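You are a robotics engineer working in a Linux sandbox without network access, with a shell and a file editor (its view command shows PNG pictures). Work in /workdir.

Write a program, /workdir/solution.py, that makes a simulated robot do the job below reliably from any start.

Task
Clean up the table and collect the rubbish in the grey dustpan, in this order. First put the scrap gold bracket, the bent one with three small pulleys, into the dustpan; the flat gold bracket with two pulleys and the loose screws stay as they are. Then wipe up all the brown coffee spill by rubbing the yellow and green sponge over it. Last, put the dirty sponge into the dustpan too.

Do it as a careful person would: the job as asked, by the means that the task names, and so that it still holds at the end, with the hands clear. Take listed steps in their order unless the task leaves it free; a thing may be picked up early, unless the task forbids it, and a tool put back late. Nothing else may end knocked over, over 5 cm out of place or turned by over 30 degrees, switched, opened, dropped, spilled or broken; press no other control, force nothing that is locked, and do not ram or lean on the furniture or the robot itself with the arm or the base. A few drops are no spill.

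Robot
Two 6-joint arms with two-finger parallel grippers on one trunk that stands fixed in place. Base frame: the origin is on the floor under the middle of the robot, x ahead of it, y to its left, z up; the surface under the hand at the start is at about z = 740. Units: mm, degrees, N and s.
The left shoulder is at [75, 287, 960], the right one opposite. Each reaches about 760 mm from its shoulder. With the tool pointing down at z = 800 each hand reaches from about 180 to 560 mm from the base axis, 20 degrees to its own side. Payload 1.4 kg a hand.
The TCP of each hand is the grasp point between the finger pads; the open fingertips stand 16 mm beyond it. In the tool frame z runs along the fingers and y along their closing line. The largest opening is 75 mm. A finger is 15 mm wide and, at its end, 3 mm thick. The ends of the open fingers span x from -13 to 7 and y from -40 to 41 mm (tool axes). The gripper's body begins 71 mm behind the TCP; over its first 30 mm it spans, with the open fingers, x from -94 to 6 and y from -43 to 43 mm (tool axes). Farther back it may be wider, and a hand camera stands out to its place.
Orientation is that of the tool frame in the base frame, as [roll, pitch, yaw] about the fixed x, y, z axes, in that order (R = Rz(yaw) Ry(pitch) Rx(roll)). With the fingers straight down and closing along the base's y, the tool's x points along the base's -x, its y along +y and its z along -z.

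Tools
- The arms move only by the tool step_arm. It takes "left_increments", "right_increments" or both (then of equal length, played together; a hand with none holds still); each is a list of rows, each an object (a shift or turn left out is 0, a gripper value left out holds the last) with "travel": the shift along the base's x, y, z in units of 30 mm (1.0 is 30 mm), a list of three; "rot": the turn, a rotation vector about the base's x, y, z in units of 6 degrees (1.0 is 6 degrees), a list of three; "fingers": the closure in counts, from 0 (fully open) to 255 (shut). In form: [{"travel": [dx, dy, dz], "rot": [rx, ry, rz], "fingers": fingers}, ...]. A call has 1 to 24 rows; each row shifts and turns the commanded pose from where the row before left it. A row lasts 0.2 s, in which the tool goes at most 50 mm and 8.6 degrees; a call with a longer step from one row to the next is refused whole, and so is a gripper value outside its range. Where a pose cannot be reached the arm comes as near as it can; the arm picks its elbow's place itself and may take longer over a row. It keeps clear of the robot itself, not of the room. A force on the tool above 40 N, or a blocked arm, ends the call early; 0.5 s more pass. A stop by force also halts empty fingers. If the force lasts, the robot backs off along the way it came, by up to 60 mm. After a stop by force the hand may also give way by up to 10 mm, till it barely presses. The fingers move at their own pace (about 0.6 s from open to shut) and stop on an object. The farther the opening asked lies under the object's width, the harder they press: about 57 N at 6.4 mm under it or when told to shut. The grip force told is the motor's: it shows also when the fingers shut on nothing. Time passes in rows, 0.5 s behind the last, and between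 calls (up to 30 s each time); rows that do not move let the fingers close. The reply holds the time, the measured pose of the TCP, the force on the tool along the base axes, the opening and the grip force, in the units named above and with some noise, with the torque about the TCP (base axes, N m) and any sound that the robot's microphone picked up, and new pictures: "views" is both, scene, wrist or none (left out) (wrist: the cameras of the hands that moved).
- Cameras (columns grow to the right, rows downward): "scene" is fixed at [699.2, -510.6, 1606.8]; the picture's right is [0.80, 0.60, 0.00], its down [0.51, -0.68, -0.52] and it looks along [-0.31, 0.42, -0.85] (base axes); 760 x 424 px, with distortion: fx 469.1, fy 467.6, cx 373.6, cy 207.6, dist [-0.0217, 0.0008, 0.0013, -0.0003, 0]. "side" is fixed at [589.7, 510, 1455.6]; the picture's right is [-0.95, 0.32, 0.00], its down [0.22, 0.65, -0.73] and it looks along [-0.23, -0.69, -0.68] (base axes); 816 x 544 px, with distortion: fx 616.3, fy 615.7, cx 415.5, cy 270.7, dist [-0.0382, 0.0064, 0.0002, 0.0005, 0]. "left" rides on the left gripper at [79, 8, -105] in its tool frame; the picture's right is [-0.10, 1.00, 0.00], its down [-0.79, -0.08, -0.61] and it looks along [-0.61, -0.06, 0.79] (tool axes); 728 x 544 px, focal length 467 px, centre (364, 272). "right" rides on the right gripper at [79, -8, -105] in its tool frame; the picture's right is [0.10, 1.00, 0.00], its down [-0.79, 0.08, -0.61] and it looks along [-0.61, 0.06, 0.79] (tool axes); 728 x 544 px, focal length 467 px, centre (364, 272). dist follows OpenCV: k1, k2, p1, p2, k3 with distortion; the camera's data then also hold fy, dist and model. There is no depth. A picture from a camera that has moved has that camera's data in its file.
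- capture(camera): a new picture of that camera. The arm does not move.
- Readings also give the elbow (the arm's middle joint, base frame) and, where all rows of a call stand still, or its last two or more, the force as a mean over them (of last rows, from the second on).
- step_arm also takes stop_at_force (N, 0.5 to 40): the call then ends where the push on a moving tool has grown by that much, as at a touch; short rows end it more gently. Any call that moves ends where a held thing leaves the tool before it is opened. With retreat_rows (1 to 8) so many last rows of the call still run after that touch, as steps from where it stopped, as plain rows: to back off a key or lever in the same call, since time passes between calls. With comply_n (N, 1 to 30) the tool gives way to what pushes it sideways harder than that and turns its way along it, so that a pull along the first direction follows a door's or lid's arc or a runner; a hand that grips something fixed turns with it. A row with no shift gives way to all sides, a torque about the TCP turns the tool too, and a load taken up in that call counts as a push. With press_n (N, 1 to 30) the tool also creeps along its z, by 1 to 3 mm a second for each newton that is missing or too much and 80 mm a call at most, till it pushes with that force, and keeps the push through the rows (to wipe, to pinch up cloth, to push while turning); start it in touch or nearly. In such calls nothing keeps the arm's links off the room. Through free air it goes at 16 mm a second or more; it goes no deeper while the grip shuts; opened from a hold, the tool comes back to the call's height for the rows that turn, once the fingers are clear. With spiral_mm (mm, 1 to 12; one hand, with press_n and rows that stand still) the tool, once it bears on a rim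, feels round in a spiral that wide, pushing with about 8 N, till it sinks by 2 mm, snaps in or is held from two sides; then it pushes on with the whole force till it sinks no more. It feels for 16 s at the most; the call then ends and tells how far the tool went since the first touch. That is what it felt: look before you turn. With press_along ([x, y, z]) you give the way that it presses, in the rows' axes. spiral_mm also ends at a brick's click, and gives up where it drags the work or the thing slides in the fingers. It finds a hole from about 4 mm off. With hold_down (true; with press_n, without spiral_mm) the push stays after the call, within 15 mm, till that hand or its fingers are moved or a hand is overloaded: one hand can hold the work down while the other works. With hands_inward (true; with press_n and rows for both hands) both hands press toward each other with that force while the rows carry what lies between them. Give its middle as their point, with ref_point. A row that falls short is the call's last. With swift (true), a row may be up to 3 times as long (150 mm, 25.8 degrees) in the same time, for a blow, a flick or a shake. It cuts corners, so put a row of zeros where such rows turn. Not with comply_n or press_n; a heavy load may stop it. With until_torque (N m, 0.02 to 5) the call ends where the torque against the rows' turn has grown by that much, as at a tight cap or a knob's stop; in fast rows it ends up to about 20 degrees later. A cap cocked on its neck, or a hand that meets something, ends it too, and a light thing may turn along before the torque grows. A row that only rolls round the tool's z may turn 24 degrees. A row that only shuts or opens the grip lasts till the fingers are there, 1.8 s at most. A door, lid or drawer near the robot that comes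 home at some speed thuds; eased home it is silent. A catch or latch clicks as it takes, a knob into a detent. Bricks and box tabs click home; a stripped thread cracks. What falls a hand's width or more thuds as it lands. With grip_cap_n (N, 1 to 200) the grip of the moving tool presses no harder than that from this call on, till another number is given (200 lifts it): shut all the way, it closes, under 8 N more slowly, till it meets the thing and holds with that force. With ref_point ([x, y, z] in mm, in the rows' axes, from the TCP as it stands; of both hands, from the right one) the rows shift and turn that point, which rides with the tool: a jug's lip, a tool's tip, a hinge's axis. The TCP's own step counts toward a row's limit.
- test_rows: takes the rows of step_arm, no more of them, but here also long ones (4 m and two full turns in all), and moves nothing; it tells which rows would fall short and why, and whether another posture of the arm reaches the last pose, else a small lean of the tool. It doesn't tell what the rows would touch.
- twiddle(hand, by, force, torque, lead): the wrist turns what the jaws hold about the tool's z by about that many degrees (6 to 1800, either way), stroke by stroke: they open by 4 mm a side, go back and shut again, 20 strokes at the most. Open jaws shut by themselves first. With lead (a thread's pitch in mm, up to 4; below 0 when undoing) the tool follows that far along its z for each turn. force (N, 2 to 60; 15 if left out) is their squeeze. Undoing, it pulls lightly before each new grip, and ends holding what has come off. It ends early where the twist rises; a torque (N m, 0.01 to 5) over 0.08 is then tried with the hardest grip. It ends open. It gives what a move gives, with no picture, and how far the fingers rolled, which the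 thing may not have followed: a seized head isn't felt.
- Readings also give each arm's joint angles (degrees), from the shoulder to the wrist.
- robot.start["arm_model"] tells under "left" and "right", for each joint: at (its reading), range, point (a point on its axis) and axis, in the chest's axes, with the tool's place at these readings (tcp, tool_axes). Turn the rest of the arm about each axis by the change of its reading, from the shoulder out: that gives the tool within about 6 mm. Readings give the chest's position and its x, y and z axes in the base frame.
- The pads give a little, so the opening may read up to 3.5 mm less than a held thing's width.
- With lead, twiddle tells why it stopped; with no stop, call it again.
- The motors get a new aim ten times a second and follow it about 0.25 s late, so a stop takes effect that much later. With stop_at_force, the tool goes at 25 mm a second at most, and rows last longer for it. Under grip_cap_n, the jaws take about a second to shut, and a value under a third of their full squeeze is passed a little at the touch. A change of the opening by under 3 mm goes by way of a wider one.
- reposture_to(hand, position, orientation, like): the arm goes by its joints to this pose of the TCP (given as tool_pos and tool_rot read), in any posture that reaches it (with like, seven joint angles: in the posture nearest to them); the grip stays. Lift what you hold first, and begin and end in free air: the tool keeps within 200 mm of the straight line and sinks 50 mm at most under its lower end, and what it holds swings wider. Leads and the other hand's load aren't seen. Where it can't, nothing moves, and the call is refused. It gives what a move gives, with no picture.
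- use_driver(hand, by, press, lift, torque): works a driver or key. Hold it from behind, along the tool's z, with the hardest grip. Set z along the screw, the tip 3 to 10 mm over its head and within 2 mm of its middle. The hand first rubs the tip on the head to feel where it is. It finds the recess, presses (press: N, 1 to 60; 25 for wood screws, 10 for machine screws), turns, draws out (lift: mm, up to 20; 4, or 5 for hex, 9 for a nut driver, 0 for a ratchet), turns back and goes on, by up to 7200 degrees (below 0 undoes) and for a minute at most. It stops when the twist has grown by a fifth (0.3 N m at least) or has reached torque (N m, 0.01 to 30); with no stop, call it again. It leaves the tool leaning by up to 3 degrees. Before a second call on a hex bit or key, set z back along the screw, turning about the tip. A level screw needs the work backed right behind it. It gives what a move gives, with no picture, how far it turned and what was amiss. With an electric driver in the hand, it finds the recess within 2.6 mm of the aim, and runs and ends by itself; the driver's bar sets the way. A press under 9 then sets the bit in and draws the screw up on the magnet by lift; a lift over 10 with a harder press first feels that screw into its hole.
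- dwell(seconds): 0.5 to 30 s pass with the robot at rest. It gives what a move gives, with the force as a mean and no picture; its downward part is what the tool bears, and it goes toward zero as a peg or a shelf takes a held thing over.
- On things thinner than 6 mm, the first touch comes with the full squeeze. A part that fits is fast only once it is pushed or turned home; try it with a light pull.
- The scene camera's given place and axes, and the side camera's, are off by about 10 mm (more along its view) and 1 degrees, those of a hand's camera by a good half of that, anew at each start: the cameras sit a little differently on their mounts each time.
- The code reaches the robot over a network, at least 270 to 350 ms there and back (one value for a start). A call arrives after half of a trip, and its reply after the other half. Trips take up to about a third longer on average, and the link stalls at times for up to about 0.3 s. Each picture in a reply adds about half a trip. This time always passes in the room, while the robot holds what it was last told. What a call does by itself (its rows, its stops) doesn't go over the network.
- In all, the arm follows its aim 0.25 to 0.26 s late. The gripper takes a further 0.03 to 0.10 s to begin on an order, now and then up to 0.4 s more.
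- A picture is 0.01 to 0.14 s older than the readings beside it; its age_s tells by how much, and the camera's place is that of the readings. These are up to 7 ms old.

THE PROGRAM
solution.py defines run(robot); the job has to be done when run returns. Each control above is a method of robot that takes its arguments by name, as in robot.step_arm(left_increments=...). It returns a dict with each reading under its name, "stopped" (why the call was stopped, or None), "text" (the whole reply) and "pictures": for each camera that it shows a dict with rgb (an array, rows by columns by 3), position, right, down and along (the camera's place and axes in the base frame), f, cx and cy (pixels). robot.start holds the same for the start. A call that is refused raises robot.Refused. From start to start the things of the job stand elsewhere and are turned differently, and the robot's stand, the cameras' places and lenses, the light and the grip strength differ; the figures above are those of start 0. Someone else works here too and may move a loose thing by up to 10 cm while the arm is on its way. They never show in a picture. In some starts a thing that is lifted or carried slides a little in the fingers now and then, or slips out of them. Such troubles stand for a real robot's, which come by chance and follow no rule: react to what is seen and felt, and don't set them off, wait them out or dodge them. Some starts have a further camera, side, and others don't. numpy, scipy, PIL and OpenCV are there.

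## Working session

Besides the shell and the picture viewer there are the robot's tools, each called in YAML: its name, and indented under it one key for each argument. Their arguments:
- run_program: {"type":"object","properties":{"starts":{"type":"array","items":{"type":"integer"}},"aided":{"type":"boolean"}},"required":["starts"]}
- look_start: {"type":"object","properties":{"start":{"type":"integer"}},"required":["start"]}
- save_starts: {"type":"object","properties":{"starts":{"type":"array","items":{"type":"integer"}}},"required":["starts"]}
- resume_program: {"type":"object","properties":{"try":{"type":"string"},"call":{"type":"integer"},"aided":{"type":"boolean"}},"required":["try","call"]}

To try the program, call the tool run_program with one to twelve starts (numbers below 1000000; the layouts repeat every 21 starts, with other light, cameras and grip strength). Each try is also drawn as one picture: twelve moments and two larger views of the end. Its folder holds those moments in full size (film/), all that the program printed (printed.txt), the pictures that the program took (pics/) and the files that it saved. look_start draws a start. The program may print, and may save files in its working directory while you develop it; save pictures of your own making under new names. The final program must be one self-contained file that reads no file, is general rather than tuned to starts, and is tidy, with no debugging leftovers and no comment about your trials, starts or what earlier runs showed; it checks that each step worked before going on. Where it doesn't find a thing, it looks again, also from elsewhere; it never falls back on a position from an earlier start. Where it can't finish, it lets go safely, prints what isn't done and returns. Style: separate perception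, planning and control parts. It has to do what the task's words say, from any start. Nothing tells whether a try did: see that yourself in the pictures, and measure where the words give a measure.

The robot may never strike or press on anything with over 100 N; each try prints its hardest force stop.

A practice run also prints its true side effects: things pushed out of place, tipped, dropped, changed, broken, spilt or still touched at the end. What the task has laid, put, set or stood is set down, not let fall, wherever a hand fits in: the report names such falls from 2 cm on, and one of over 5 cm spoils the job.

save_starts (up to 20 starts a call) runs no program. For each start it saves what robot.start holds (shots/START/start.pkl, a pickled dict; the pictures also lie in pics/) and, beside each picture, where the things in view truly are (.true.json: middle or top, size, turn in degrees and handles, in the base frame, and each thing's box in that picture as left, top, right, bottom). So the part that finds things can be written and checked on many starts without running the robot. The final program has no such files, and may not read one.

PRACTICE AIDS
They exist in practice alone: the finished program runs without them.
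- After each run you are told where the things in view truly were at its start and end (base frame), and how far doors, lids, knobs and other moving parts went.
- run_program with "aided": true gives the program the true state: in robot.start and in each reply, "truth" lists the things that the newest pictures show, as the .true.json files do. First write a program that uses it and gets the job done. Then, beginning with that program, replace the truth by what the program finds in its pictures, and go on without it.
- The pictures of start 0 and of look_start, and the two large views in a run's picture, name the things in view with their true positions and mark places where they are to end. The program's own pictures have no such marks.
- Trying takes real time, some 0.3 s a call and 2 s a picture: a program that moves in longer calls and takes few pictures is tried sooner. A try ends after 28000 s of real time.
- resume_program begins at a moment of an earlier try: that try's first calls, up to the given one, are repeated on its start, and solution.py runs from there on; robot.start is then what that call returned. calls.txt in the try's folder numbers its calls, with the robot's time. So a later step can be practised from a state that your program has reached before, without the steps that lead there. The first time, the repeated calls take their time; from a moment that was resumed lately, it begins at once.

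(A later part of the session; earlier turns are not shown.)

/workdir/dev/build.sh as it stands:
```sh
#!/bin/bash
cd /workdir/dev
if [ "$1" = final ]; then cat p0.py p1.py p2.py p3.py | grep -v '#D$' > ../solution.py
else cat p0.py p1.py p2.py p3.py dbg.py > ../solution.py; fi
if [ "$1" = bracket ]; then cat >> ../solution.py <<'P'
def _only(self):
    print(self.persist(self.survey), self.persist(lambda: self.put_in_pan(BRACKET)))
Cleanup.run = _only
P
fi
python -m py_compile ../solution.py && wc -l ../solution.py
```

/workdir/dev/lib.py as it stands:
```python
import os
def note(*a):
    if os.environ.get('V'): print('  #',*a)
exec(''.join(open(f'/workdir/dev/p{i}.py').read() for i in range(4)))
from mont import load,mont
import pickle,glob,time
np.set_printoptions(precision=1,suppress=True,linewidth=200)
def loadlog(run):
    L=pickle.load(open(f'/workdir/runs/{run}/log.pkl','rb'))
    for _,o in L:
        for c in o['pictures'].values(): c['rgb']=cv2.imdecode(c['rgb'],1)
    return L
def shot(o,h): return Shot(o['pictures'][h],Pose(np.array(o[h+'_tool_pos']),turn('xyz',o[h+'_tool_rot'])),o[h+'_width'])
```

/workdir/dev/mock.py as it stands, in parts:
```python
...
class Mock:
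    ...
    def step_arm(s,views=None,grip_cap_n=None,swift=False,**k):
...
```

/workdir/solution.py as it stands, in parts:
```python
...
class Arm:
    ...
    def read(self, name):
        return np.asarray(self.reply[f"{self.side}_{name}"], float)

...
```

```bash
cd /workdir/dev; cat rp.py | head -50; cat mm.py; python - <<'E'
from PIL import Image, ImageDraw
L=[('069_start134','054'),('070_start155','054'),('079_start176','054'),('080_start197','054'),('069_start134','036'),('070_start155','036'),('079_start176','036'),('080_start197','036')]
c=Image.new('RGB',(4*480,2*360))
for i,(r,n) in enumerate(L):
    im=Image.open(f'../runs/{r}/pics/{n}_right.png').crop((124,20,604,380)); ImageDraw.Draw(im).text((5,5),r,fill=(255,0,255)); c.paste(im,(i%4*480,i//4*360))
c.save('pics/a.png')
E
grep -h "plan right bracket" ../runs/060_*/trace.txt | cut -c1-230
```

```text
from lib import *
class R: pass
def rebuild(run):
    """state after the survey, from a log; returns job, remaining log"""
    import builtins
    L=loadlog(run); r=R(); r.start=L[0][1]; job=Cleanup(r)
    def fv(o,name):
        p=o['pictures'][name]; return View(p,job.camera_shifts[name]+p['position'],picture_axes(p))
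    fixed=[(i,n) for i,(k,o) in enumerate(L) if i for n in o['pictures'] if n in('side','scene')]
    job.pan=next(p for i,n in fixed for p in find_dustpans(fv(L[i][1],n)))
    job.spill=next(p for i,n in fixed for p in find_spills(fv(L[i][1],n)))
    last=0
    for arm in job.arms:
        idx=[i for i,(k,o) in enumerate(L) if i and arm.side in o['pictures']][:4]; last=max(last,idx[-1])
        sh=[shot(L[i][1],arm.side) for i in idx]; arm.eye.seat_camera(sh); arm.eye.level(sh,job.spill); a0=flat_area(job.spill.outline); job.spill=complete_spill(arm.eye.view(sh[-1]),job.spill); job.areas=getattr(job,'areas',[a0])+[flat_area(job.spill.outline)]; pass
    views=[]
    for i,n in [(i,n) for i,n in fixed if i>last][:len(job.camera_shifts)]:
        v=fv(L[i][1],n); c=follow_spill(v,job.spill)
        if c is not None: job.camera_shifts[n]+=job.spill.centre-c; v.origin+=job.spill.centre-c
        views.append(v)
    job.note_pan(views)
    return job,L[last+1:]
import lib
lib.check=lambda *a,**k:None
def zxy(p): return Rotation.from_matrix(p.rotation @ FINGERS_DOWN).as_euler('ZXY', degrees=True)
def bracket_case(run):
    job,L=rebuild(run); arm=job.arms[1]
    o=next(o for k,o in L if 'right' in o['pictures']); v=arm.eye.view(shot(o,'right'))
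    th=job.recognise(BRACKET,v)[0]; job.map_clutter(v,th); v.rgb=o['pictures']['right']['rgb']
    return job,arm,th,v
import sys,glob,cv2,os
from mont import mont
fs=[f for p in sys.argv[3:] for f in sorted(glob.glob('/workdir/runs/'+p))]
mont([cv2.resize(cv2.imread(f)[...,::-1],(728,544) if 'plan' not in f else None,fx=728/928,fy=728/928) for f in fs],int(sys.argv[1]),'/workdir/dev/pics/a.png',float(sys.argv[2]),[f.split('_start')[1][:-4] for f in fs])
# plan right bracket open 56.0 cost 51.12 at [ 674.3 -118.   764.2] posture [ 20.7  42.7 -22.4 -44.6] zxy [-26.1  16.  -45. ] thing yaw -62.07 slack 31.34
# plan right bracket open 56.0 cost 9.57 at [ 505.8 -293.2  762.4] posture [-9.7 29.7 39.8 25.7] zxy [ 34.1  16.6 -45.9] thing yaw -2.14 slack 105.54
# plan right bracket open 56.0 cost 51.49 at [ 667.4 -131.5  764.7] posture [ 18.8  39.3 -18.  -44.8] zxy [-26.5  16.  -40. ] thing yaw -62.55 slack 21.91
# plan right bracket open 56.0 cost 9.54 at [ 488.3 -289.9  762.7] posture [ -0.5  43.7   5.4 -19.3] zxy [-11.2  17.  -41.2] thing yaw -47.05 slack 155.87
# plan right bracket open 56.0 cost 50.86 at [ 673.8 -122.9  764.2] posture [ 22.   37.6 -30.9 -55.7] zxy [-37.7  16.  -45. ] thing yaw -61.74 slack 20.22
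# plan right bracket open 56.0 cost 11.06 at [ 504.1 -288.9  761.6] posture [-9.6 27.  42.  29.4] zxy [ 37.7  17.2 -46.1] thing yaw 13.34 slack 99.11
# plan right bracket open 56.0 cost 50.78 at [ 677.8 -115.4  764.2] posture [ 20.2  42.8 -22.1 -44.2] zxy [-26.1  16.  -45. ] thing yaw -62.15 slack 33.68
# plan right bracket open 56.0 cost 8.88 at [ 400.2 -285.2  762.1] posture [-13.4  26.2  41.9  30.8] zxy [ 34.7  16.7 -45.8] thing yaw -1.16 slack 99.37
# plan right bracket open 56.0 cost 50.69 at [ 672.8 -112.8  764.2] posture [ 20.3  43.  -21.7 -43.7] zxy [-25.4  16.  -45. ] thing yaw -61.38 slack 31.97
# plan right bracket open 56.0 cost 8.93 at [ 392.9 -280.5  763. ] posture [-12.8  26.4  42.3  30.4] zxy [ 35.3  17.2 -46.1] thing yaw -0.51 slack 98.24
# plan right bracket open 56.0 cost 51.16 at [653.8 -97.6 764.2] posture [ 20.4  42.7 -22.3 -44.4] zxy [-26.2  16.  -45. ] thing yaw -62.21 slack 33.09
# plan right bracket open 56.0 cost 8.32 at [ 485.9 -274.4  762.9] posture [-11.2  15.1  46.3  46.5] zxy [ 49.   16.9 -45.8] thing yaw 14.42 slack 86.18
# plan right bracket open 56.0 cost 51.26 at [ 665.2 -117.4  764.2] posture [ 20.4  42.7 -22.4 -44.5] zxy [-26.2  16.  -45. ] thing yaw -62.24 slack 27.6
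# plan right bracket open 56.0 cost 8.0 at [ 380.1 -284.5  763.3] posture [-11.4 -17.3  46.   90.4] zxy [ 78.9  17.  -46.1] thing yaw 43.2 slack 76.88
# plan right bracket open 56.0 cost 50.92 at [ 677.5 -108.   764.2] posture [ 20.3  42.8 -22.  -44.1] zxy [-25.9  16.  -45. ] thing yaw -61.87 slack 33.14
# plan right bracket open 56.0 cost 7.56 at [ 393.4 -272.2  762.8] posture [-12.4  27.8  41.4  28.7] zxy [ 34.2  16.8 -46.1] thing yaw -1.93 slack 100.84
```

View /workdir/dev/pics/a.png

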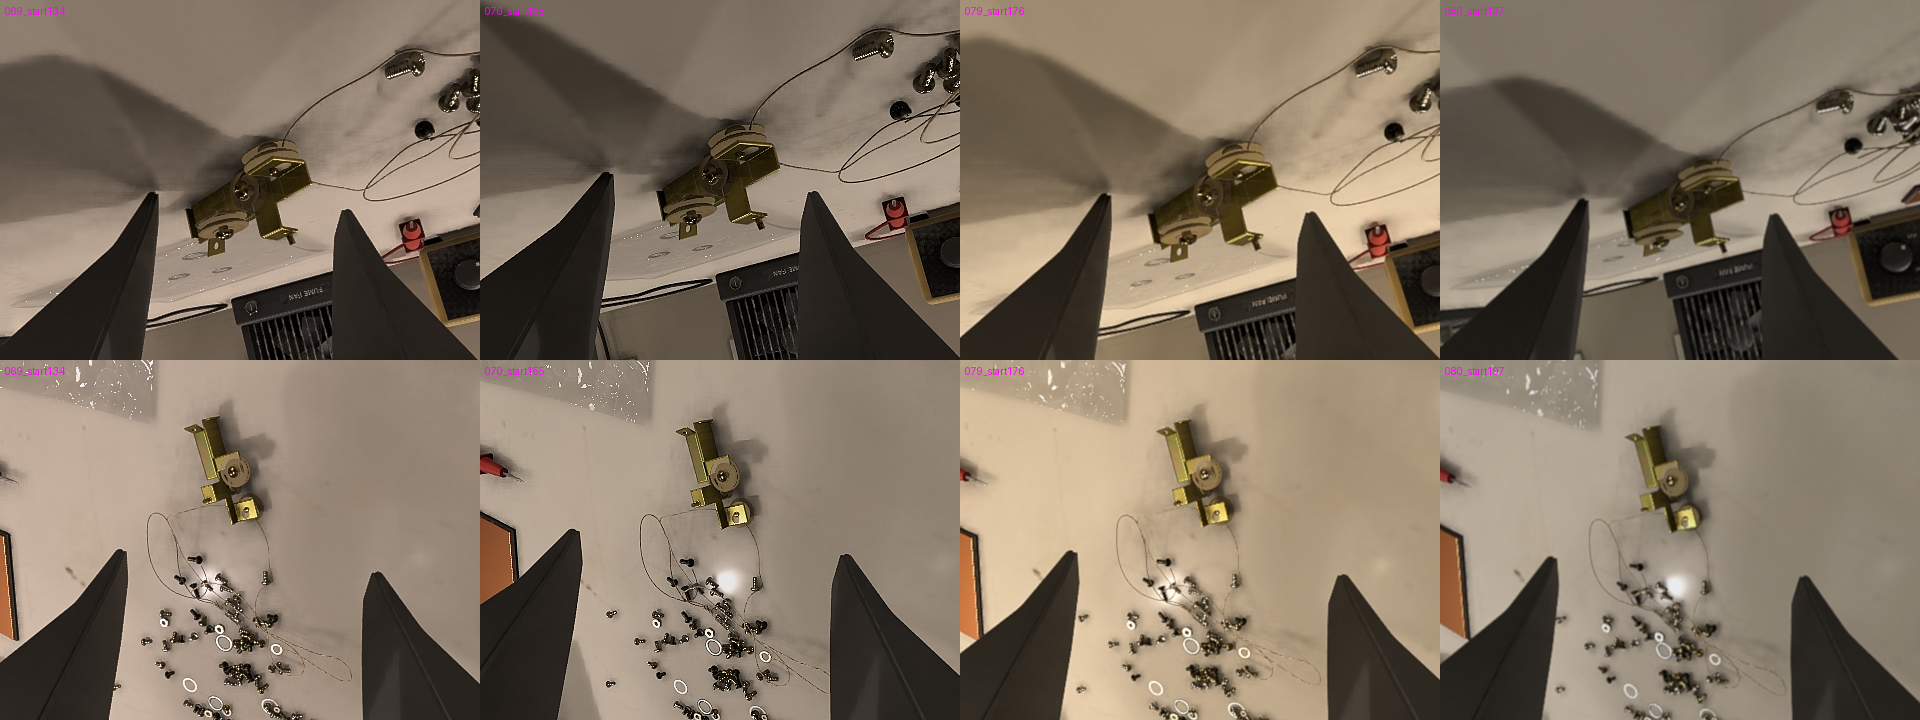

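```bash
cd /workdir; cat > dev/probe.py <<'E'
import numpy as np
from scipy.spatial.transform import Rotation
def show(tag, r):
    T = r.get('truth') or []
    cord = [t for t in T if t['name']=='snapped dial cord' and np.linalg.norm(np.subtract(t['corners'][0],t['corners'][2]))>90]
    pul = [t['centre'] for t in T if t['name']=='dial cord pulley' and t['centre'][1]<-40]
    print(tag, r['right_tool_pos'], 'w', r['right_width'], r['right_grip_force'], r.get('stopped') or '', np.int32(pul).tolist(), [np.int32([c['centre'],c['corners'][0]]).tolist() for c in cord], flush=True)
def run(robot):
    R = Rotation.from_euler('xyz', robot.start['right_tool_rot'], degrees=True).as_matrix()
    y = R[:,1]; step = -2.5*y
    if MODE == 'base': step = step*[0,0,1]
    W = np.arange(56,0,-5.)
    for part in (W[:4],W[4:6],W[6:8],W[8:]):
        r = robot.step_arm(right_increments=[{'travel':(step/30).tolist(),'fingers':int(255*(1-w/75))} for w in part], grip_cap_n=6.0, views='wrist'); show('w%d'%part[-1], r)
    r = robot.step_arm(right_increments=[{'fingers':255},{},{},{}], grip_cap_n=25.0, views='wrist'); show('grip', r)
    r = robot.step_arm(right_increments=[{'travel':[0,0,.45]}]*5, views='wrist'); show('up', r)
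E
(echo "MODE='draw'"; cat dev/probe.py) > solution.py
```

```text
(no output)
```

resume_program:
  try: "080_start197"
  call: 57
  aided: true

```text
start 197: the program ran to its end; ended at 110 s after 6 calls; force stops 0; side effects: pulley bracket corner is still touched; pulley bracket corner pulley3 is still touched; dust sponge was laid on the spill, not wiped over it; picture: runs/083_start197/film.png
truly, at the start (base frame, mm): three pulley bracket middle [677.0, -112.0, 753.0], turned -44.0 degrees; dustpan middle [445.0, -232.0, 772.0], turned -90.0 degrees; sponge middle [432.0, 188.0, 756.0]; dial cord pulley middle [620.0, 122.0, 749.0], turned to -0.0 degrees (shut 0.0, open 360.0); 13 mm flat washer middle [623.0, 29.0, 740.0], turned -39.0 degrees; two pulley bracket middle [630.0, 110.0, 746.0], turned -90.0 degrees; dial pointer carriage middle [638.0, 79.0, 747.0], turned -86.0 degrees
truly, at the end (base frame, mm): three pulley bracket middle [657.0, -135.0, 788.0], turned -42.0 degrees; dustpan middle [445.0, -232.0, 772.0], turned -90.0 degrees; sponge middle [432.0, 188.0, 756.0]; dial cord pulley middle [650.0, -138.0, 791.0], turned to 0.1 degrees (shut 0.0, open 360.0); dial cord pulley middle [654.0, -130.0, 782.0], turned to -0.0 degrees (shut 0.0, open 360.0); dial cord pulley middle [642.0, -119.0, 779.0], turned to -18.1 degrees (shut 0.0, open 360.0); snapped dial cord middle [642.0, -53.0, 749.0]; snapped dial cord middle [695.0, -56.0, 749.0]; 6 mm pan head screw middle [672.0, -48.0, 742.0], turned 72.0 degrees; 8 mm pan head screw middle [692.0, -54.0, 742.0], turned -72.0 degrees; 6 mm pan head screw middle [668.0, -43.0, 742.0], turned 88.0 degrees; 6 mm pan head screw middle [681.0, -40.0, 742.0],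 turned 58.0 degrees; 10 mm countersunk screw middle [688.0, -32.0, 742.0], turned 28.0 degrees; dial cord spring middle [663.0, -28.0, 742.0], turned -28.0 degrees; 6 mm pan head screw middle [701.0, -36.0, 742.0], turned -92.0 degrees; split washer middle [629.0, -16.0, 740.0], turned -28.0 degrees
truly, parts that move: dial cord pulley turns from 0 (shut) to 360 (open) degrees: -0 at the start, -0 to -0 on the way, -0 at the end; dial cord pulley turns from 0 (shut) to 360 (open) degrees: 0 at the start, 0 to 0 on the way, 0 at the end; dial cord pulley turns from 0 (shut) to 360 (open) degrees: -0 at the start, -0 to -0 on the way, -0 at the end; dial cord pulley turns from 0 (shut) to 360 (open) degrees: 1.7 at the start, 1.7 to 1.7 on the way, 1.7 at the end; dial cord pulley turns from 0 (shut) to 360 (open) degrees: 0 at the start, 0 to 0 on the way, 0 at the end; dial cord pulley turns from 0 (shut) to 360 (open) degrees: 0 at the start, 0 to 0 on the way, 0 at the end; dial cord pulley turns from 0 (shut) to 360 (open) degrees: 6.4 at the start, 6.4 to 6.4 on the way, 6.4 at the end; dial cord pulley turns from 0 (shut) to 360 (open) degrees: -0 at the start, -0 to -0 on the way, -0 at the end
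w41 [672.3, -107.0, 766.8] w 43.0 0.1  [[669, -116, 756], [674, -107, 747], [663, -96, 744]] [[[647, -46, 751], [710, -75, 749]]]
w31 [672.1, -111.8, 765.3] w 32.0 0.0  [[669, -117, 756], [673, -108, 747], [662, -97, 745]] [[[645, -47, 753], [706, -78, 764]]]
w21 [672.2, -112.8, 765.3] w 29.9 3.9  [[668, -118, 756], [673, -109, 747], [661, -98, 745]] [[[645, -48, 753], [705, -79, 764]]]
w1 [670.5, -117.6, 765.4] w 29.9 4.7  [[667, -122, 756], [671, -113, 748], [660, -102, 745]] [[[646, -50, 752], [703, -83, 765]]]
grip [670.2, -118.0, 765.1] w 29.1 26.7  [[667, -122, 756], [671, -113, 747], [660, -102, 745]] [[[646, -50, 752], [703, -83, 765]]]
up [654.7, -132.8, 801.0] w 29.1 26.2  [[650, -138, 791], [654, -130, 782], [642, -119, 779]] [[[642, -53, 749], [703, -86, 748]]]
```

```bash
cd /workdir; (echo "MODE='base'"; cat dev/probe.py) > solution.py
```

```text
(no output)
```

resume_program:
  try: "080_start197"
  call: 57
  aided: true

```text
start 197: the program ran to its end; ended at 111 s after 6 calls; force stops 0; side effects: pulley bracket corner is still touched; pulley bracket corner pulley3 is still touched; dust sponge was laid on the spill, not wiped over it; picture: runs/084_start197/film.png
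truly, at the start (base frame, mm): three pulley bracket middle [677.0, -112.0, 753.0], turned -44.0 degrees; dustpan middle [445.0, -232.0, 772.0], turned -90.0 degrees; sponge middle [432.0, 188.0, 756.0]; dial cord pulley middle [620.0, 122.0, 749.0], turned to -0.0 degrees (shut 0.0, open 360.0); 13 mm flat washer middle [623.0, 29.0, 740.0], turned -39.0 degrees; two pulley bracket middle [630.0, 110.0, 746.0], turned -90.0 degrees; dial pointer carriage middle [638.0, 79.0, 747.0], turned -86.0 degrees
truly, at the end (base frame, mm): three pulley bracket middle [672.0, -110.0, 788.0], turned -41.0 degrees; dustpan middle [445.0, -232.0, 772.0], turned -90.0 degrees; sponge middle [432.0, 188.0, 756.0]; dial cord pulley middle [664.0, -114.0, 792.0], turned to 2.5 degrees (shut 0.0, open 360.0); dial cord pulley middle [668.0, -105.0, 782.0], turned to -0.1 degrees (shut 0.0, open 360.0); dial cord pulley middle [656.0, -94.0, 780.0], turned to 33.3 degrees (shut 0.0, open 360.0); 6 mm pan head screw middle [649.0, -59.0, 742.0], turned -82.0 degrees; 8 mm pan head screw middle [692.0, -54.0, 742.0], turned -72.0 degrees; snapped dial cord middle [649.0, -45.0, 751.0]; 6 mm pan head screw middle [672.0, -48.0, 742.0], turned 72.0 degrees; snapped dial cord middle [703.0, -48.0, 748.0]; 6 mm pan head screw middle [668.0, -43.0, 742.0], turned 88.0 degrees; 6 mm pan head screw middle [681.0, -40.0, 742.0], turned 58.0 degrees; 10 mm countersunk screw middle [688.0, -32.0, 742.0], turned 28.0 degrees; 6 mm pan head screw middle [701.0, -36.0, 742.0], turned -92.0 degrees; dial cord spring middle [665.0, -27.0, 742.0], turned -18.0 degrees
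truly, parts that move: dial cord pulley turns from 0 (shut) to 360 (open) degrees: -0 at the start, -0 to -0 on the way, -0 at the end; dial cord pulley turns from 0 (shut) to 360 (open) degrees: 0 at the start, 0 to 0 on the way, 0 at the end; dial cord pulley turns from 0 (shut) to 360 (open) degrees: -0 at the start, -0 to -0 on the way, -0 at the end; dial cord pulley turns from 0 (shut) to 360 (open) degrees: 1.7 at the start, 1.7 to 1.7 on the way, 1.7 at the end; dial cord pulley turns from 0 (shut) to 360 (open) degrees: -0 at the start, -0 to -0 on the way, -0 at the end; dial cord pulley turns from 0 (shut) to 360 (open) degrees: 6.1 at the start, 6.1 to 6.1 on the way, 6.1 at the end; dial cord pulley turns from 0 (shut) to 360 (open) degrees: 1.1 at the start, 1.1 to 1.1 on the way, 1.1 at the end; dial cord pulley turns from 0 (shut) to 360 (open) degrees: -0.2 at the start, -0.2 to -0.2 on the way, -0.2 at the end
w41 [673.8, -104.6, 766.5] w 40.2 0.1  [[669, -115, 756], [674, -107, 747], [662, -96, 745]] [[[646, -47, 754], [709, -75, 754]]]
w31 [674.3, -104.6, 764.7] w 31.2 0.0  [[671, -111, 756], [675, -102, 747], [663, -92, 744]] [[[649, -45, 751], [713, -72, 743]]]
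w21 [675.5, -104.4, 764.7] w 29.7 6.1  [[672, -111, 756], [676, -102, 747], [664, -91, 744]] [[[649, -45, 751], [713, -70, 743]]]
w1 [675.9, -104.8, 764.6] w 29.7 7.1  [[672, -111, 756], [676, -102, 747], [665, -91, 744]] [[[649, -45, 751], [714, -70, 743]]]
grip [675.9, -104.3, 764.7] w 29.0 24.2  [[672, -111, 756], [677, -102, 747], [665, -91, 744]] [[[649, -45, 751], [714, -70, 743]]]
up [668.4, -107.6, 801.5] w 29.0 24.7  [[664, -114, 792], [668, -105, 782], [656, -94, 780]] [[[649, -45, 751], [713, -72, 746]]]
```

```bash
cd /workdir/dev; ./build.sh final > /dev/null; cat > crop.py <<'E'
import sys,glob
from PIL import Image, ImageDraw
rows=[sorted(glob.glob(f'/workdir/runs/{r}/pics/*_right.png'))[-6:] for r in sys.argv[1:]]
W,H=320,260
c=Image.new('RGB',(6*W,len(rows)*H))
for j,fs in enumerate(rows):
    for i,f in enumerate(fs):
        im=Image.open(f).crop((250,110,490,305)).resize((W,H),Image.LANCZOS); ImageDraw.Draw(im).text((5,5),f[14:17]+f[-14:-10],fill=(255,0,255)); c.paste(im,(i*W,j*H))
c.save('/workdir/dev/pics/a.png')
E
python crop.py 083_start197 084_start197
```

```text
(no output)
```

View /workdir/dev/pics/a.png

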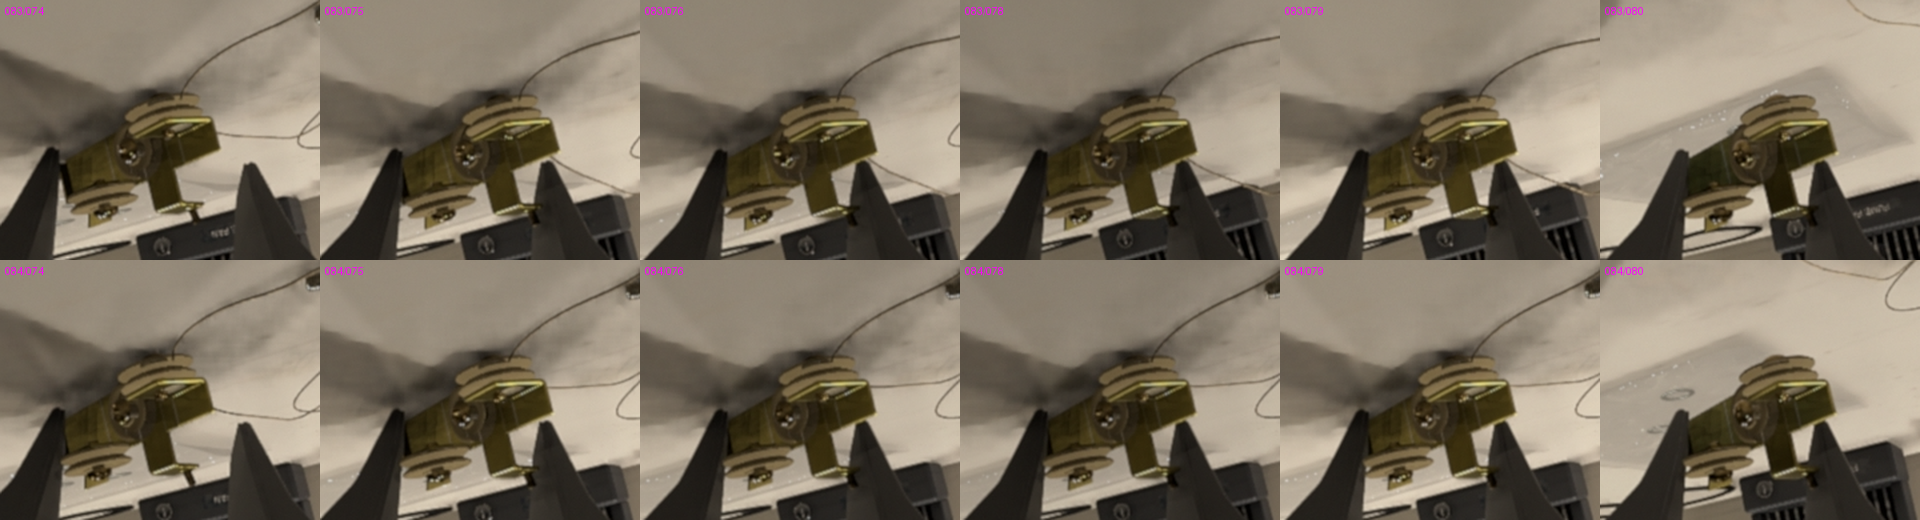

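```bash
cd /workdir; grep -n "def tip_rise" -A6 dev/p0.py; grep -n "def centring_shift" -A8 dev/p0.py; grep -n "FULL_OPENING =" dev/p0.py; sed -i 's/for part in (W\[:4\],W\[4:6\],W\[6:8\],W\[8:\]):/for part in (W,):/; s/int(255\*(1-w\/75))/int(round(255*(1-w\/75)))/' dev/probe.py; (echo "MODE='base'"; cat dev/probe.py) > solution.py
```

```text
194:    def tip_rise(self, travel):
195-        """How far the lower fingertip rises while slanted fingers close by that much."""
196-        return np.abs(self.rotation[..., 2:, 1]) * travel / 2 * UP
197-
198-    def centring_shift(self, point):
199-        """The level shift that brings a point midway between the fingers."""
200-        closing = self.rotation[..., 1]
198:    def centring_shift(self, point):
199-        """The level shift that brings a point midway between the fingers."""
200-        closing = self.rotation[..., 1]
201-        beside = np.sum(closing * (point - self.position), axis=-1, keepdims=True)
202-        return closing * LEVEL * beside / (1 - closing[..., 2:] ** 2)
203-
204-    def way_to(self, other):
205-        """The shift and the rotation vector that lead to another pose."""
206-        rotation = Rotation.from_matrix(other.rotation @ self.rotation.T)
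31:FULL_OPENING = 75.0
```

resume_program:
  try: "080_start197"
  call: 57
  aided: true

```text
start 197: the program did not end by itself; ended at 106 s after 1 calls; force stops 0; side effects: the physics blew up; pulley bracket corner is still touched; pulley bracket corner pulley3 is still touched; dust sponge was laid on the spill, not wiped over it; picture: runs/085_start197/film.png
truly, at the start (base frame, mm): three pulley bracket middle [677.0, -112.0, 753.0], turned -44.0 degrees; dustpan middle [445.0, -232.0, 772.0], turned -90.0 degrees; sponge middle [432.0, 188.0, 756.0]; dial cord pulley middle [620.0, 122.0, 749.0], turned to -0.0 degrees (shut 0.0, open 360.0); 13 mm flat washer middle [623.0, 29.0, 740.0], turned -39.0 degrees; two pulley bracket middle [630.0, 110.0, 746.0], turned -90.0 degrees; dial pointer carriage middle [638.0, 79.0, 747.0], turned -86.0 degrees
truly, parts that move: dial cord pulley turns from 0 (shut) to 360 (open) degrees: -0 at the start, -0 to -0 on the way, -0 at the end; dial cord pulley turns from 0 (shut) to 360 (open) degrees: 0 at the start, 0 to 0 on the way, 0 at the end; dial cord pulley turns from 0 (shut) to 360 (open) degrees: -0 at the start, -0 to -0 on the way, -0 at the end; dial cord pulley turns from 0 (shut) to 360 (open) degrees: 1.7 at the start, 1.7 to 1.7 on the way, 1.7 at the end; dial cord pulley turns from 0 (shut) to 360 (open) degrees: 0 at the start, 0 to 0 on the way, 0 at the end; dial cord pulley turns from 0 (shut) to 360 (open) degrees: -0 at the start, -0 to -0 on the way, -0 at the end; dial cord pulley turns from 0 (shut) to 360 (open) degrees: 5.6 at the start, 5.6 to 5.6 on the way, 5.6 at the end
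w1 [674.8, -105.1, 764.5] w 30.0 6.9 stopped in row 1: the simulation cannot go on; the commanded pose is now the measured one [[672, -112, 756], [677, -103, 747], [666, -91, 744]] [[[646, -46, 753], [711, -70, 758]]]
```

```bash
cd /workdir; (echo "MODE='draw'"; cat dev/probe.py) > solution.py
```

```text
(no output)
```

resume_program:
  try: "080_start197"
  call: 57
  aided: true

```text
start 197: the program ran to its end; ended at 108 s after 3 calls; force stops 0; side effects: pulley bracket corner is still touched; pulley bracket corner pulley3 is still touched; dust sponge was laid on the spill, not wiped over it; picture: runs/086_start197/film.png
truly, at the start (base frame, mm): three pulley bracket middle [677.0, -112.0, 753.0], turned -44.0 degrees; dustpan middle [445.0, -232.0, 772.0], turned -90.0 degrees; sponge middle [432.0, 188.0, 756.0]; dial cord pulley middle [620.0, 122.0, 749.0], turned to -0.0 degrees (shut 0.0, open 360.0); 13 mm flat washer middle [623.0, 29.0, 740.0], turned -39.0 degrees; two pulley bracket middle [630.0, 110.0, 746.0], turned -90.0 degrees; dial pointer carriage middle [638.0, 79.0, 747.0], turned -86.0 degrees
truly, at the end (base frame, mm): three pulley bracket middle [660.0, -134.0, 788.0], turned -44.0 degrees; dustpan middle [445.0, -232.0, 772.0], turned -90.0 degrees; sponge middle [432.0, 188.0, 756.0]; dial cord pulley middle [652.0, -137.0, 792.0], turned to 0.0 degrees (shut 0.0, open 360.0); dial cord pulley middle [656.0, -129.0, 782.0], turned to 0.1 degrees (shut 0.0, open 360.0); dial cord pulley middle [645.0, -117.0, 780.0], turned to 5.2 degrees (shut 0.0, open 360.0); 6 mm pan head screw middle [653.0, -60.0, 742.0], turned -8.0 degrees; snapped dial cord middle [642.0, -53.0, 749.0]; snapped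 dial cord middle [697.0, -54.0, 749.0]; 6 mm pan head screw middle [672.0, -48.0, 742.0], turned 72.0 degrees; 8 mm pan head screw middle [692.0, -54.0, 742.0], turned -72.0 degrees; 6 mm pan head screw middle [668.0, -43.0, 742.0], turned 88.0 degrees; 6 mm pan head screw middle [681.0, -40.0, 742.0], turned 58.0 degrees; 10 mm countersunk screw middle [688.0, -32.0, 742.0], turned 28.0 degrees; dial cord spring middle [663.0, -28.0, 742.0], turned -26.0 degrees; 6 mm pan head screw middle [701.0, -36.0, 742.0], turned -92.0 degrees
truly, parts that move: dial cord pulley turns from 0 (shut) to 360 (open) degrees: -0 at the start, -0 to -0 on the way, -0 at the end; dial cord pulley turns from 0 (shut) to 360 (open) degrees: 0 at the start, 0 to 0 on the way, 0 at the end; dial cord pulley turns from 0 (shut) to 360 (open) degrees: -0 at the start, -0 to -0 on the way, -0 at the end; dial cord pulley turns from 0 (shut) to 360 (open) degrees: 1.7 at the start, 1.7 to 1.7 on the way, 1.7 at the end; dial cord pulley turns from 0 (shut) to 360 (open) degrees: 0 at the start, 0 to 0 on the way, -0 at the end; dial cord pulley turns from 0 (shut) to 360 (open) degrees: 0.1 at the start, 0.1 to 0.1 on the way, 0.1 at the end; dial cord pulley turns from 0 (shut) to 360 (open) degrees: 7 at the start, 7 to 7 on the way, 7 at the end; dial cord pulley turns from 0 (shut) to 360 (open) degrees: 0.1 at the start, 0.1 to 0.1 on the way, 0.1 at the end
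w1 [670.6, -118.4, 765.1] w 29.9 6.7  [[669, -124, 756], [674, -115, 747], [663, -104, 745]] [[[647, -52, 752], [707, -83, 763]]]
grip [670.4, -118.8, 765.1] w 29.4 24.8  [[669, -124, 756], [674, -115, 747], [662, -104, 745]] [[[647, -52, 752], [706, -84, 763]]]
up [654.8, -131.0, 801.1] w 29.4 24.3  [[652, -137, 791], [656, -129, 782], [645, -117, 779]] [[[642, -53, 749], [704, -86, 746]]]
```

```bash
cd /workdir; python - <<'E'
s=open('dev/probe.py').read()
s=s.replace("    if MODE == 'base': step = step*[0,0,1]\n","""    if MODE != 'draw': step = step*[0,0,1]
    if MODE == 'centre':
        d = -y*[1,1,0]; d /= np.linalg.norm(d); p0 = np.array(robot.start['right_tool_pos']); got = 0
        for _ in range(6):
            if 6.5-got < 1.5: break
            r = robot.step_arm(right_increments=[{'travel':(d*max(6.5-got,3)/30).tolist()}]); got = (r['right_tool_pos']-p0)@d; print(round(got,1), end=' ')
""")
open('dev/probe.py','w').write(s)
E
(echo "MODE='centre'"; cat dev/probe.py) > solution.py
```

```text
(no output)
```

resume_program:
  try: "080_start197"
  call: 57
  aided: true

```text
start 197: the program ran to its end; ended at 113 s after 8 calls; force stops 0; side effects: pulley bracket corner is still touched; pulley bracket corner pulley3 is still touched; dust sponge was laid on the spill, not wiped over it; picture: runs/087_start197/film.png
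truly, at the start (base frame, mm): three pulley bracket middle [677.0, -112.0, 753.0], turned -44.0 degrees; dustpan middle [445.0, -232.0, 772.0], turned -90.0 degrees; sponge middle [432.0, 188.0, 756.0]; dial cord pulley middle [620.0, 122.0, 749.0], turned to -0.0 degrees (shut 0.0, open 360.0); 13 mm flat washer middle [623.0, 29.0, 740.0], turned -39.0 degrees; two pulley bracket middle [630.0, 110.0, 746.0], turned -90.0 degrees; dial pointer carriage middle [638.0, 79.0, 747.0], turned -86.0 degrees
truly, at the end (base frame, mm): three pulley bracket middle [660.0, -130.0, 787.0], turned -42.0 degrees; dustpan middle [445.0, -232.0, 772.0], turned -90.0 degrees; sponge middle [432.0, 188.0, 756.0]; dial cord pulley middle [652.0, -134.0, 786.0], turned to 1.1 degrees (shut 0.0, open 360.0); dial cord pulley middle [658.0, -123.0, 781.0], turned to -0.2 degrees (shut 0.0, open 360.0); dial cord pulley middle [647.0, -112.0, 779.0], turned to 16.2 degrees (shut 0.0, open 360.0); 6 mm pan head screw middle [650.0, -61.0, 742.0], turned -82.0 degrees; snapped dial cord middle [647.0, -47.0, 750.0]; 6 mm pan head screw middle [672.0, -48.0, 742.0], turned 72.0 degrees; 8 mm pan head screw middle [692.0, -54.0, 742.0], turned -72.0 degrees; snapped dial cord middle [699.0, -51.0, 748.0]; 6 mm pan head screw middle [668.0, -43.0, 742.0], turned 88.0 degrees; 6 mm pan head screw middle [681.0, -40.0, 742.0], turned 58.0 degrees; 10 mm countersunk screw middle [688.0, -32.0, 742.0], turned 28.0 degrees; 6 mm pan head screw middle [701.0, -36.0, 742.0], turned -92.0 degrees; dial cord spring middle [664.0, -27.0, 742.0], turned -23.0 degrees
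truly, parts that move: dial cord pulley turns from 0 (shut) to 360 (open) degrees: -0 at the start, -0 to -0 on the way, -0 at the end; dial cord pulley turns from 0 (shut) to 360 (open) degrees: 0 at the start, 0 to 0 on the way, 0 at the end; dial cord pulley turns from 0 (shut) to 360 (open) degrees: -0 at the start, -0 to -0 on the way, -0 at the end; dial cord pulley turns from 0 (shut) to 360 (open) degrees: 1.7 at the start, 1.7 to 1.7 on the way, 1.7 at the end; dial cord pulley turns from 0 (shut) to 360 (open) degrees: 1.3 at the start, 1.3 to 1.3 on the way, 1.3 at the end; dial cord pulley turns from 0 (shut) to 360 (open) degrees: -0.2 at the start, -0.2 to -0.2 on the way, -0.2 at the end; dial cord pulley turns from 0 (shut) to 360 (open) degrees: 15 at the start, 15 to 15 on the way, 15 at the end; dial cord pulley turns from 0 (shut) to 360 (open) degrees: 1.3 at the start, 1.3 to 1.3 on the way, 1.3 at the end
0.8 1.7 2.3 4.8 7.0 w1 [666.8, -121.3, 764.0] w 27.6 6.1  [[663, -125, 752], [669, -114, 748], [659, -102, 745]] [[[647, -47, 750], [710, -76, 748]]]
grip [667.0, -122.4, 764.2] w 27.5 24.7  [[663, -126, 752], [670, -115, 748], [659, -103, 745]] [[[647, -47, 750], [710, -76, 748]]]
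up [656.2, -129.7, 799.7] w 27.5 24.1  [[652, -134, 786], [658, -123, 781], [647, -112, 779]] [[[647, -47, 750], [710, -76, 748]]]
```

```bash
cd /workdir/dev; ./build.sh final
```

```text
1806 ../solution.py
```

```bash
cd /workdir/runs; for r in 012_start8 016_start8 018_start8 021_start29 029_start71 032_start29 032_start8 044_start29 044_start50 044_start71 049_start92 052_start1016; do echo "$r calls=$(wc -l < $r/calls.txt) :: $(grep -m1 'plan right' $r/trace.txt | cut -c14-160) :: $(head -c 260 $r/printed.txt | tr '\n' ' ')"; done; tail -4 044_start71/trace.txt | cut -c1-220; tail -3 044_start29/trace.txt | cut -c1-220;  tail -3 032_start8/trace.txt | cut -c1-220
```

```text
012_start8 calls=194 :: bracket cost 39.39 at [ 674.8 -101.9  766.2] posture [ 19.9  41.3 -18.  -42.6] zxy [-23.4  16.  -42. ] thing yaw -47.39 open 61.42 slack 18.98 :: Done: the bracket and the sponge lie in the dustpan and the coffee is wiped up. 
016_start8 calls=68 :: bracket cost 28.64 at [ 674.9 -112.9  770.6] posture [ 21.   30.2  -1.5 108.8] zxy [132.5 -28.   12. ] thing yaw -47.54 open 51.64 slack 21.34 :: None None 
018_start8 calls=119 :: bracket open 40.0 cost 42.09 at [ 685.2 -123.   767.5] posture [ 14.1  41.   -7.5 -68.4] zxy [-49.4  35.  -24. ] thing yaw -61.43 slack 28.17 :: TROUBLE the fingers missed the bracket None None 
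021_start29 calls=60 :: bracket open 56.0 cost 50.69 at [ 670.2 -108.7  764.2] posture [ 20.5  42.7 -22.3 -44.4] zxy [-26.1  16.  -45. ] thing yaw -62.08 slack 30.54 :: None None 
029_start71 calls=187 :: bracket open 56.0 cost 51.83 at [ 673.  -127.3  764.2] posture [ 20.3  42.6 -22.6 -44.7] zxy [-26.7  16.  -45. ] thing yaw -62.72 slack 29.64 :: Done: the bracket and the sponge lie in the dustpan and the coffee is wiped up. 
032_start29 calls=65 :: bracket open 56.0 cost 44.89 at [ 663.  -108.8  760.4] posture [ 21.9  38.4 -26.7 -40.8] zxy [-25.   8. -45.] thing yaw -61.05 slack 16.48 :: None None 
032_start8 calls=55 :: bracket open 40.0 cost 47.48 at [ 692.3 -124.3  766.8] posture [ 10.3  35.2   4.2 -75.6] zxy [-62.1  35.   -6. ] thing yaw -62.11 slack 12.3 :: 
044_start29 calls=55 :: bracket open 40.0 cost 47.39 at [ 680.1 -127.9  766.8] posture [ 10.6  35.2   4.5 -75.2] zxy [-61.4  35.   -6. ] thing yaw -61.35 slack 12.35 :: 
044_start50 calls=78 :: bracket open 40.0 cost 47.53 at [ 689.8 -132.6  766.8] posture [ 10.3  35.2   4.7 -74.9] zxy [-61.3  35.   -6. ] thing yaw -61.26 slack 12.27 :: None None 
044_start71 calls=42 :: bracket open 40.0 cost 57.6 at [ 690.6 -144.1  767.2] posture [ 12.2  36.7  -2.4 -76.7] zxy [-61.5  35.  -12. ] thing yaw -61.5 slack 14.24 :: 
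049_start92 calls=197 :: bracket open 56.0 cost 50.9 at [ 663.5 -110.6  764.2] posture [ 20.6  42.6 -22.5 -44.7] zxy [-26.4  16.  -45. ] thing yaw -62.37 slack 29.51 :: Done: the bracket and the sponge lie in the dustpan and the coffee is wiped up. 
052_start1016 calls=191 :: bracket open 56.0 cost 49.49 at [ 679.9 -120.6  760.4] posture [ 21.7  38.3 -26.8 -40.9] zxy [-25.4   8.  -45. ] thing yaw -61.38 slack 13.54 :: Done: the bracket and the sponge lie in the dustpan and the coffee is wiped up. 
# offset [-4.2 -1.1 -0.5] 0.02
# miss [-1.4 -4.8  0. ]
43 r t 73.8 n 8 p [ 688.7 -125.5  767.1] e [ 2.2  2.2 15.5] [ 0.3 -0.8  0.2] f [-15.   -3.8   5.3] w 28.2 0.2 sl 15 stopped in row 1: the simulation cannot go on; the commanded pose is now the measured one stopped in row
# resync
# miss [-0.4 -1.8  0. ]
56 r t 96.4 n 8 p [ 687.6 -121.7  768.1] e [ 3.5  0.  22.5] [ 0.4 -0.9 -0. ] f [ 2.8 -1.   2.4] w 27.9 0.1 sl 9 stopped in row 1: the simulation cannot go on; the commanded pose is now the measured one stopped in row 1: 
# resync
# miss [-0.3  0.7  0. ]
56 r t 98.6 n 8 p [ 685.3 -124.8  764.9] e [ 5.8 -1.5 18.3] [ 0.3 -1.2  0.1] f [0.9 0.  2.3] w 18.9 0.1 sl 25 stopped in row 1: the simulation cannot go on; the commanded pose is now the measured one stopped in row 1: th
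# resync
```

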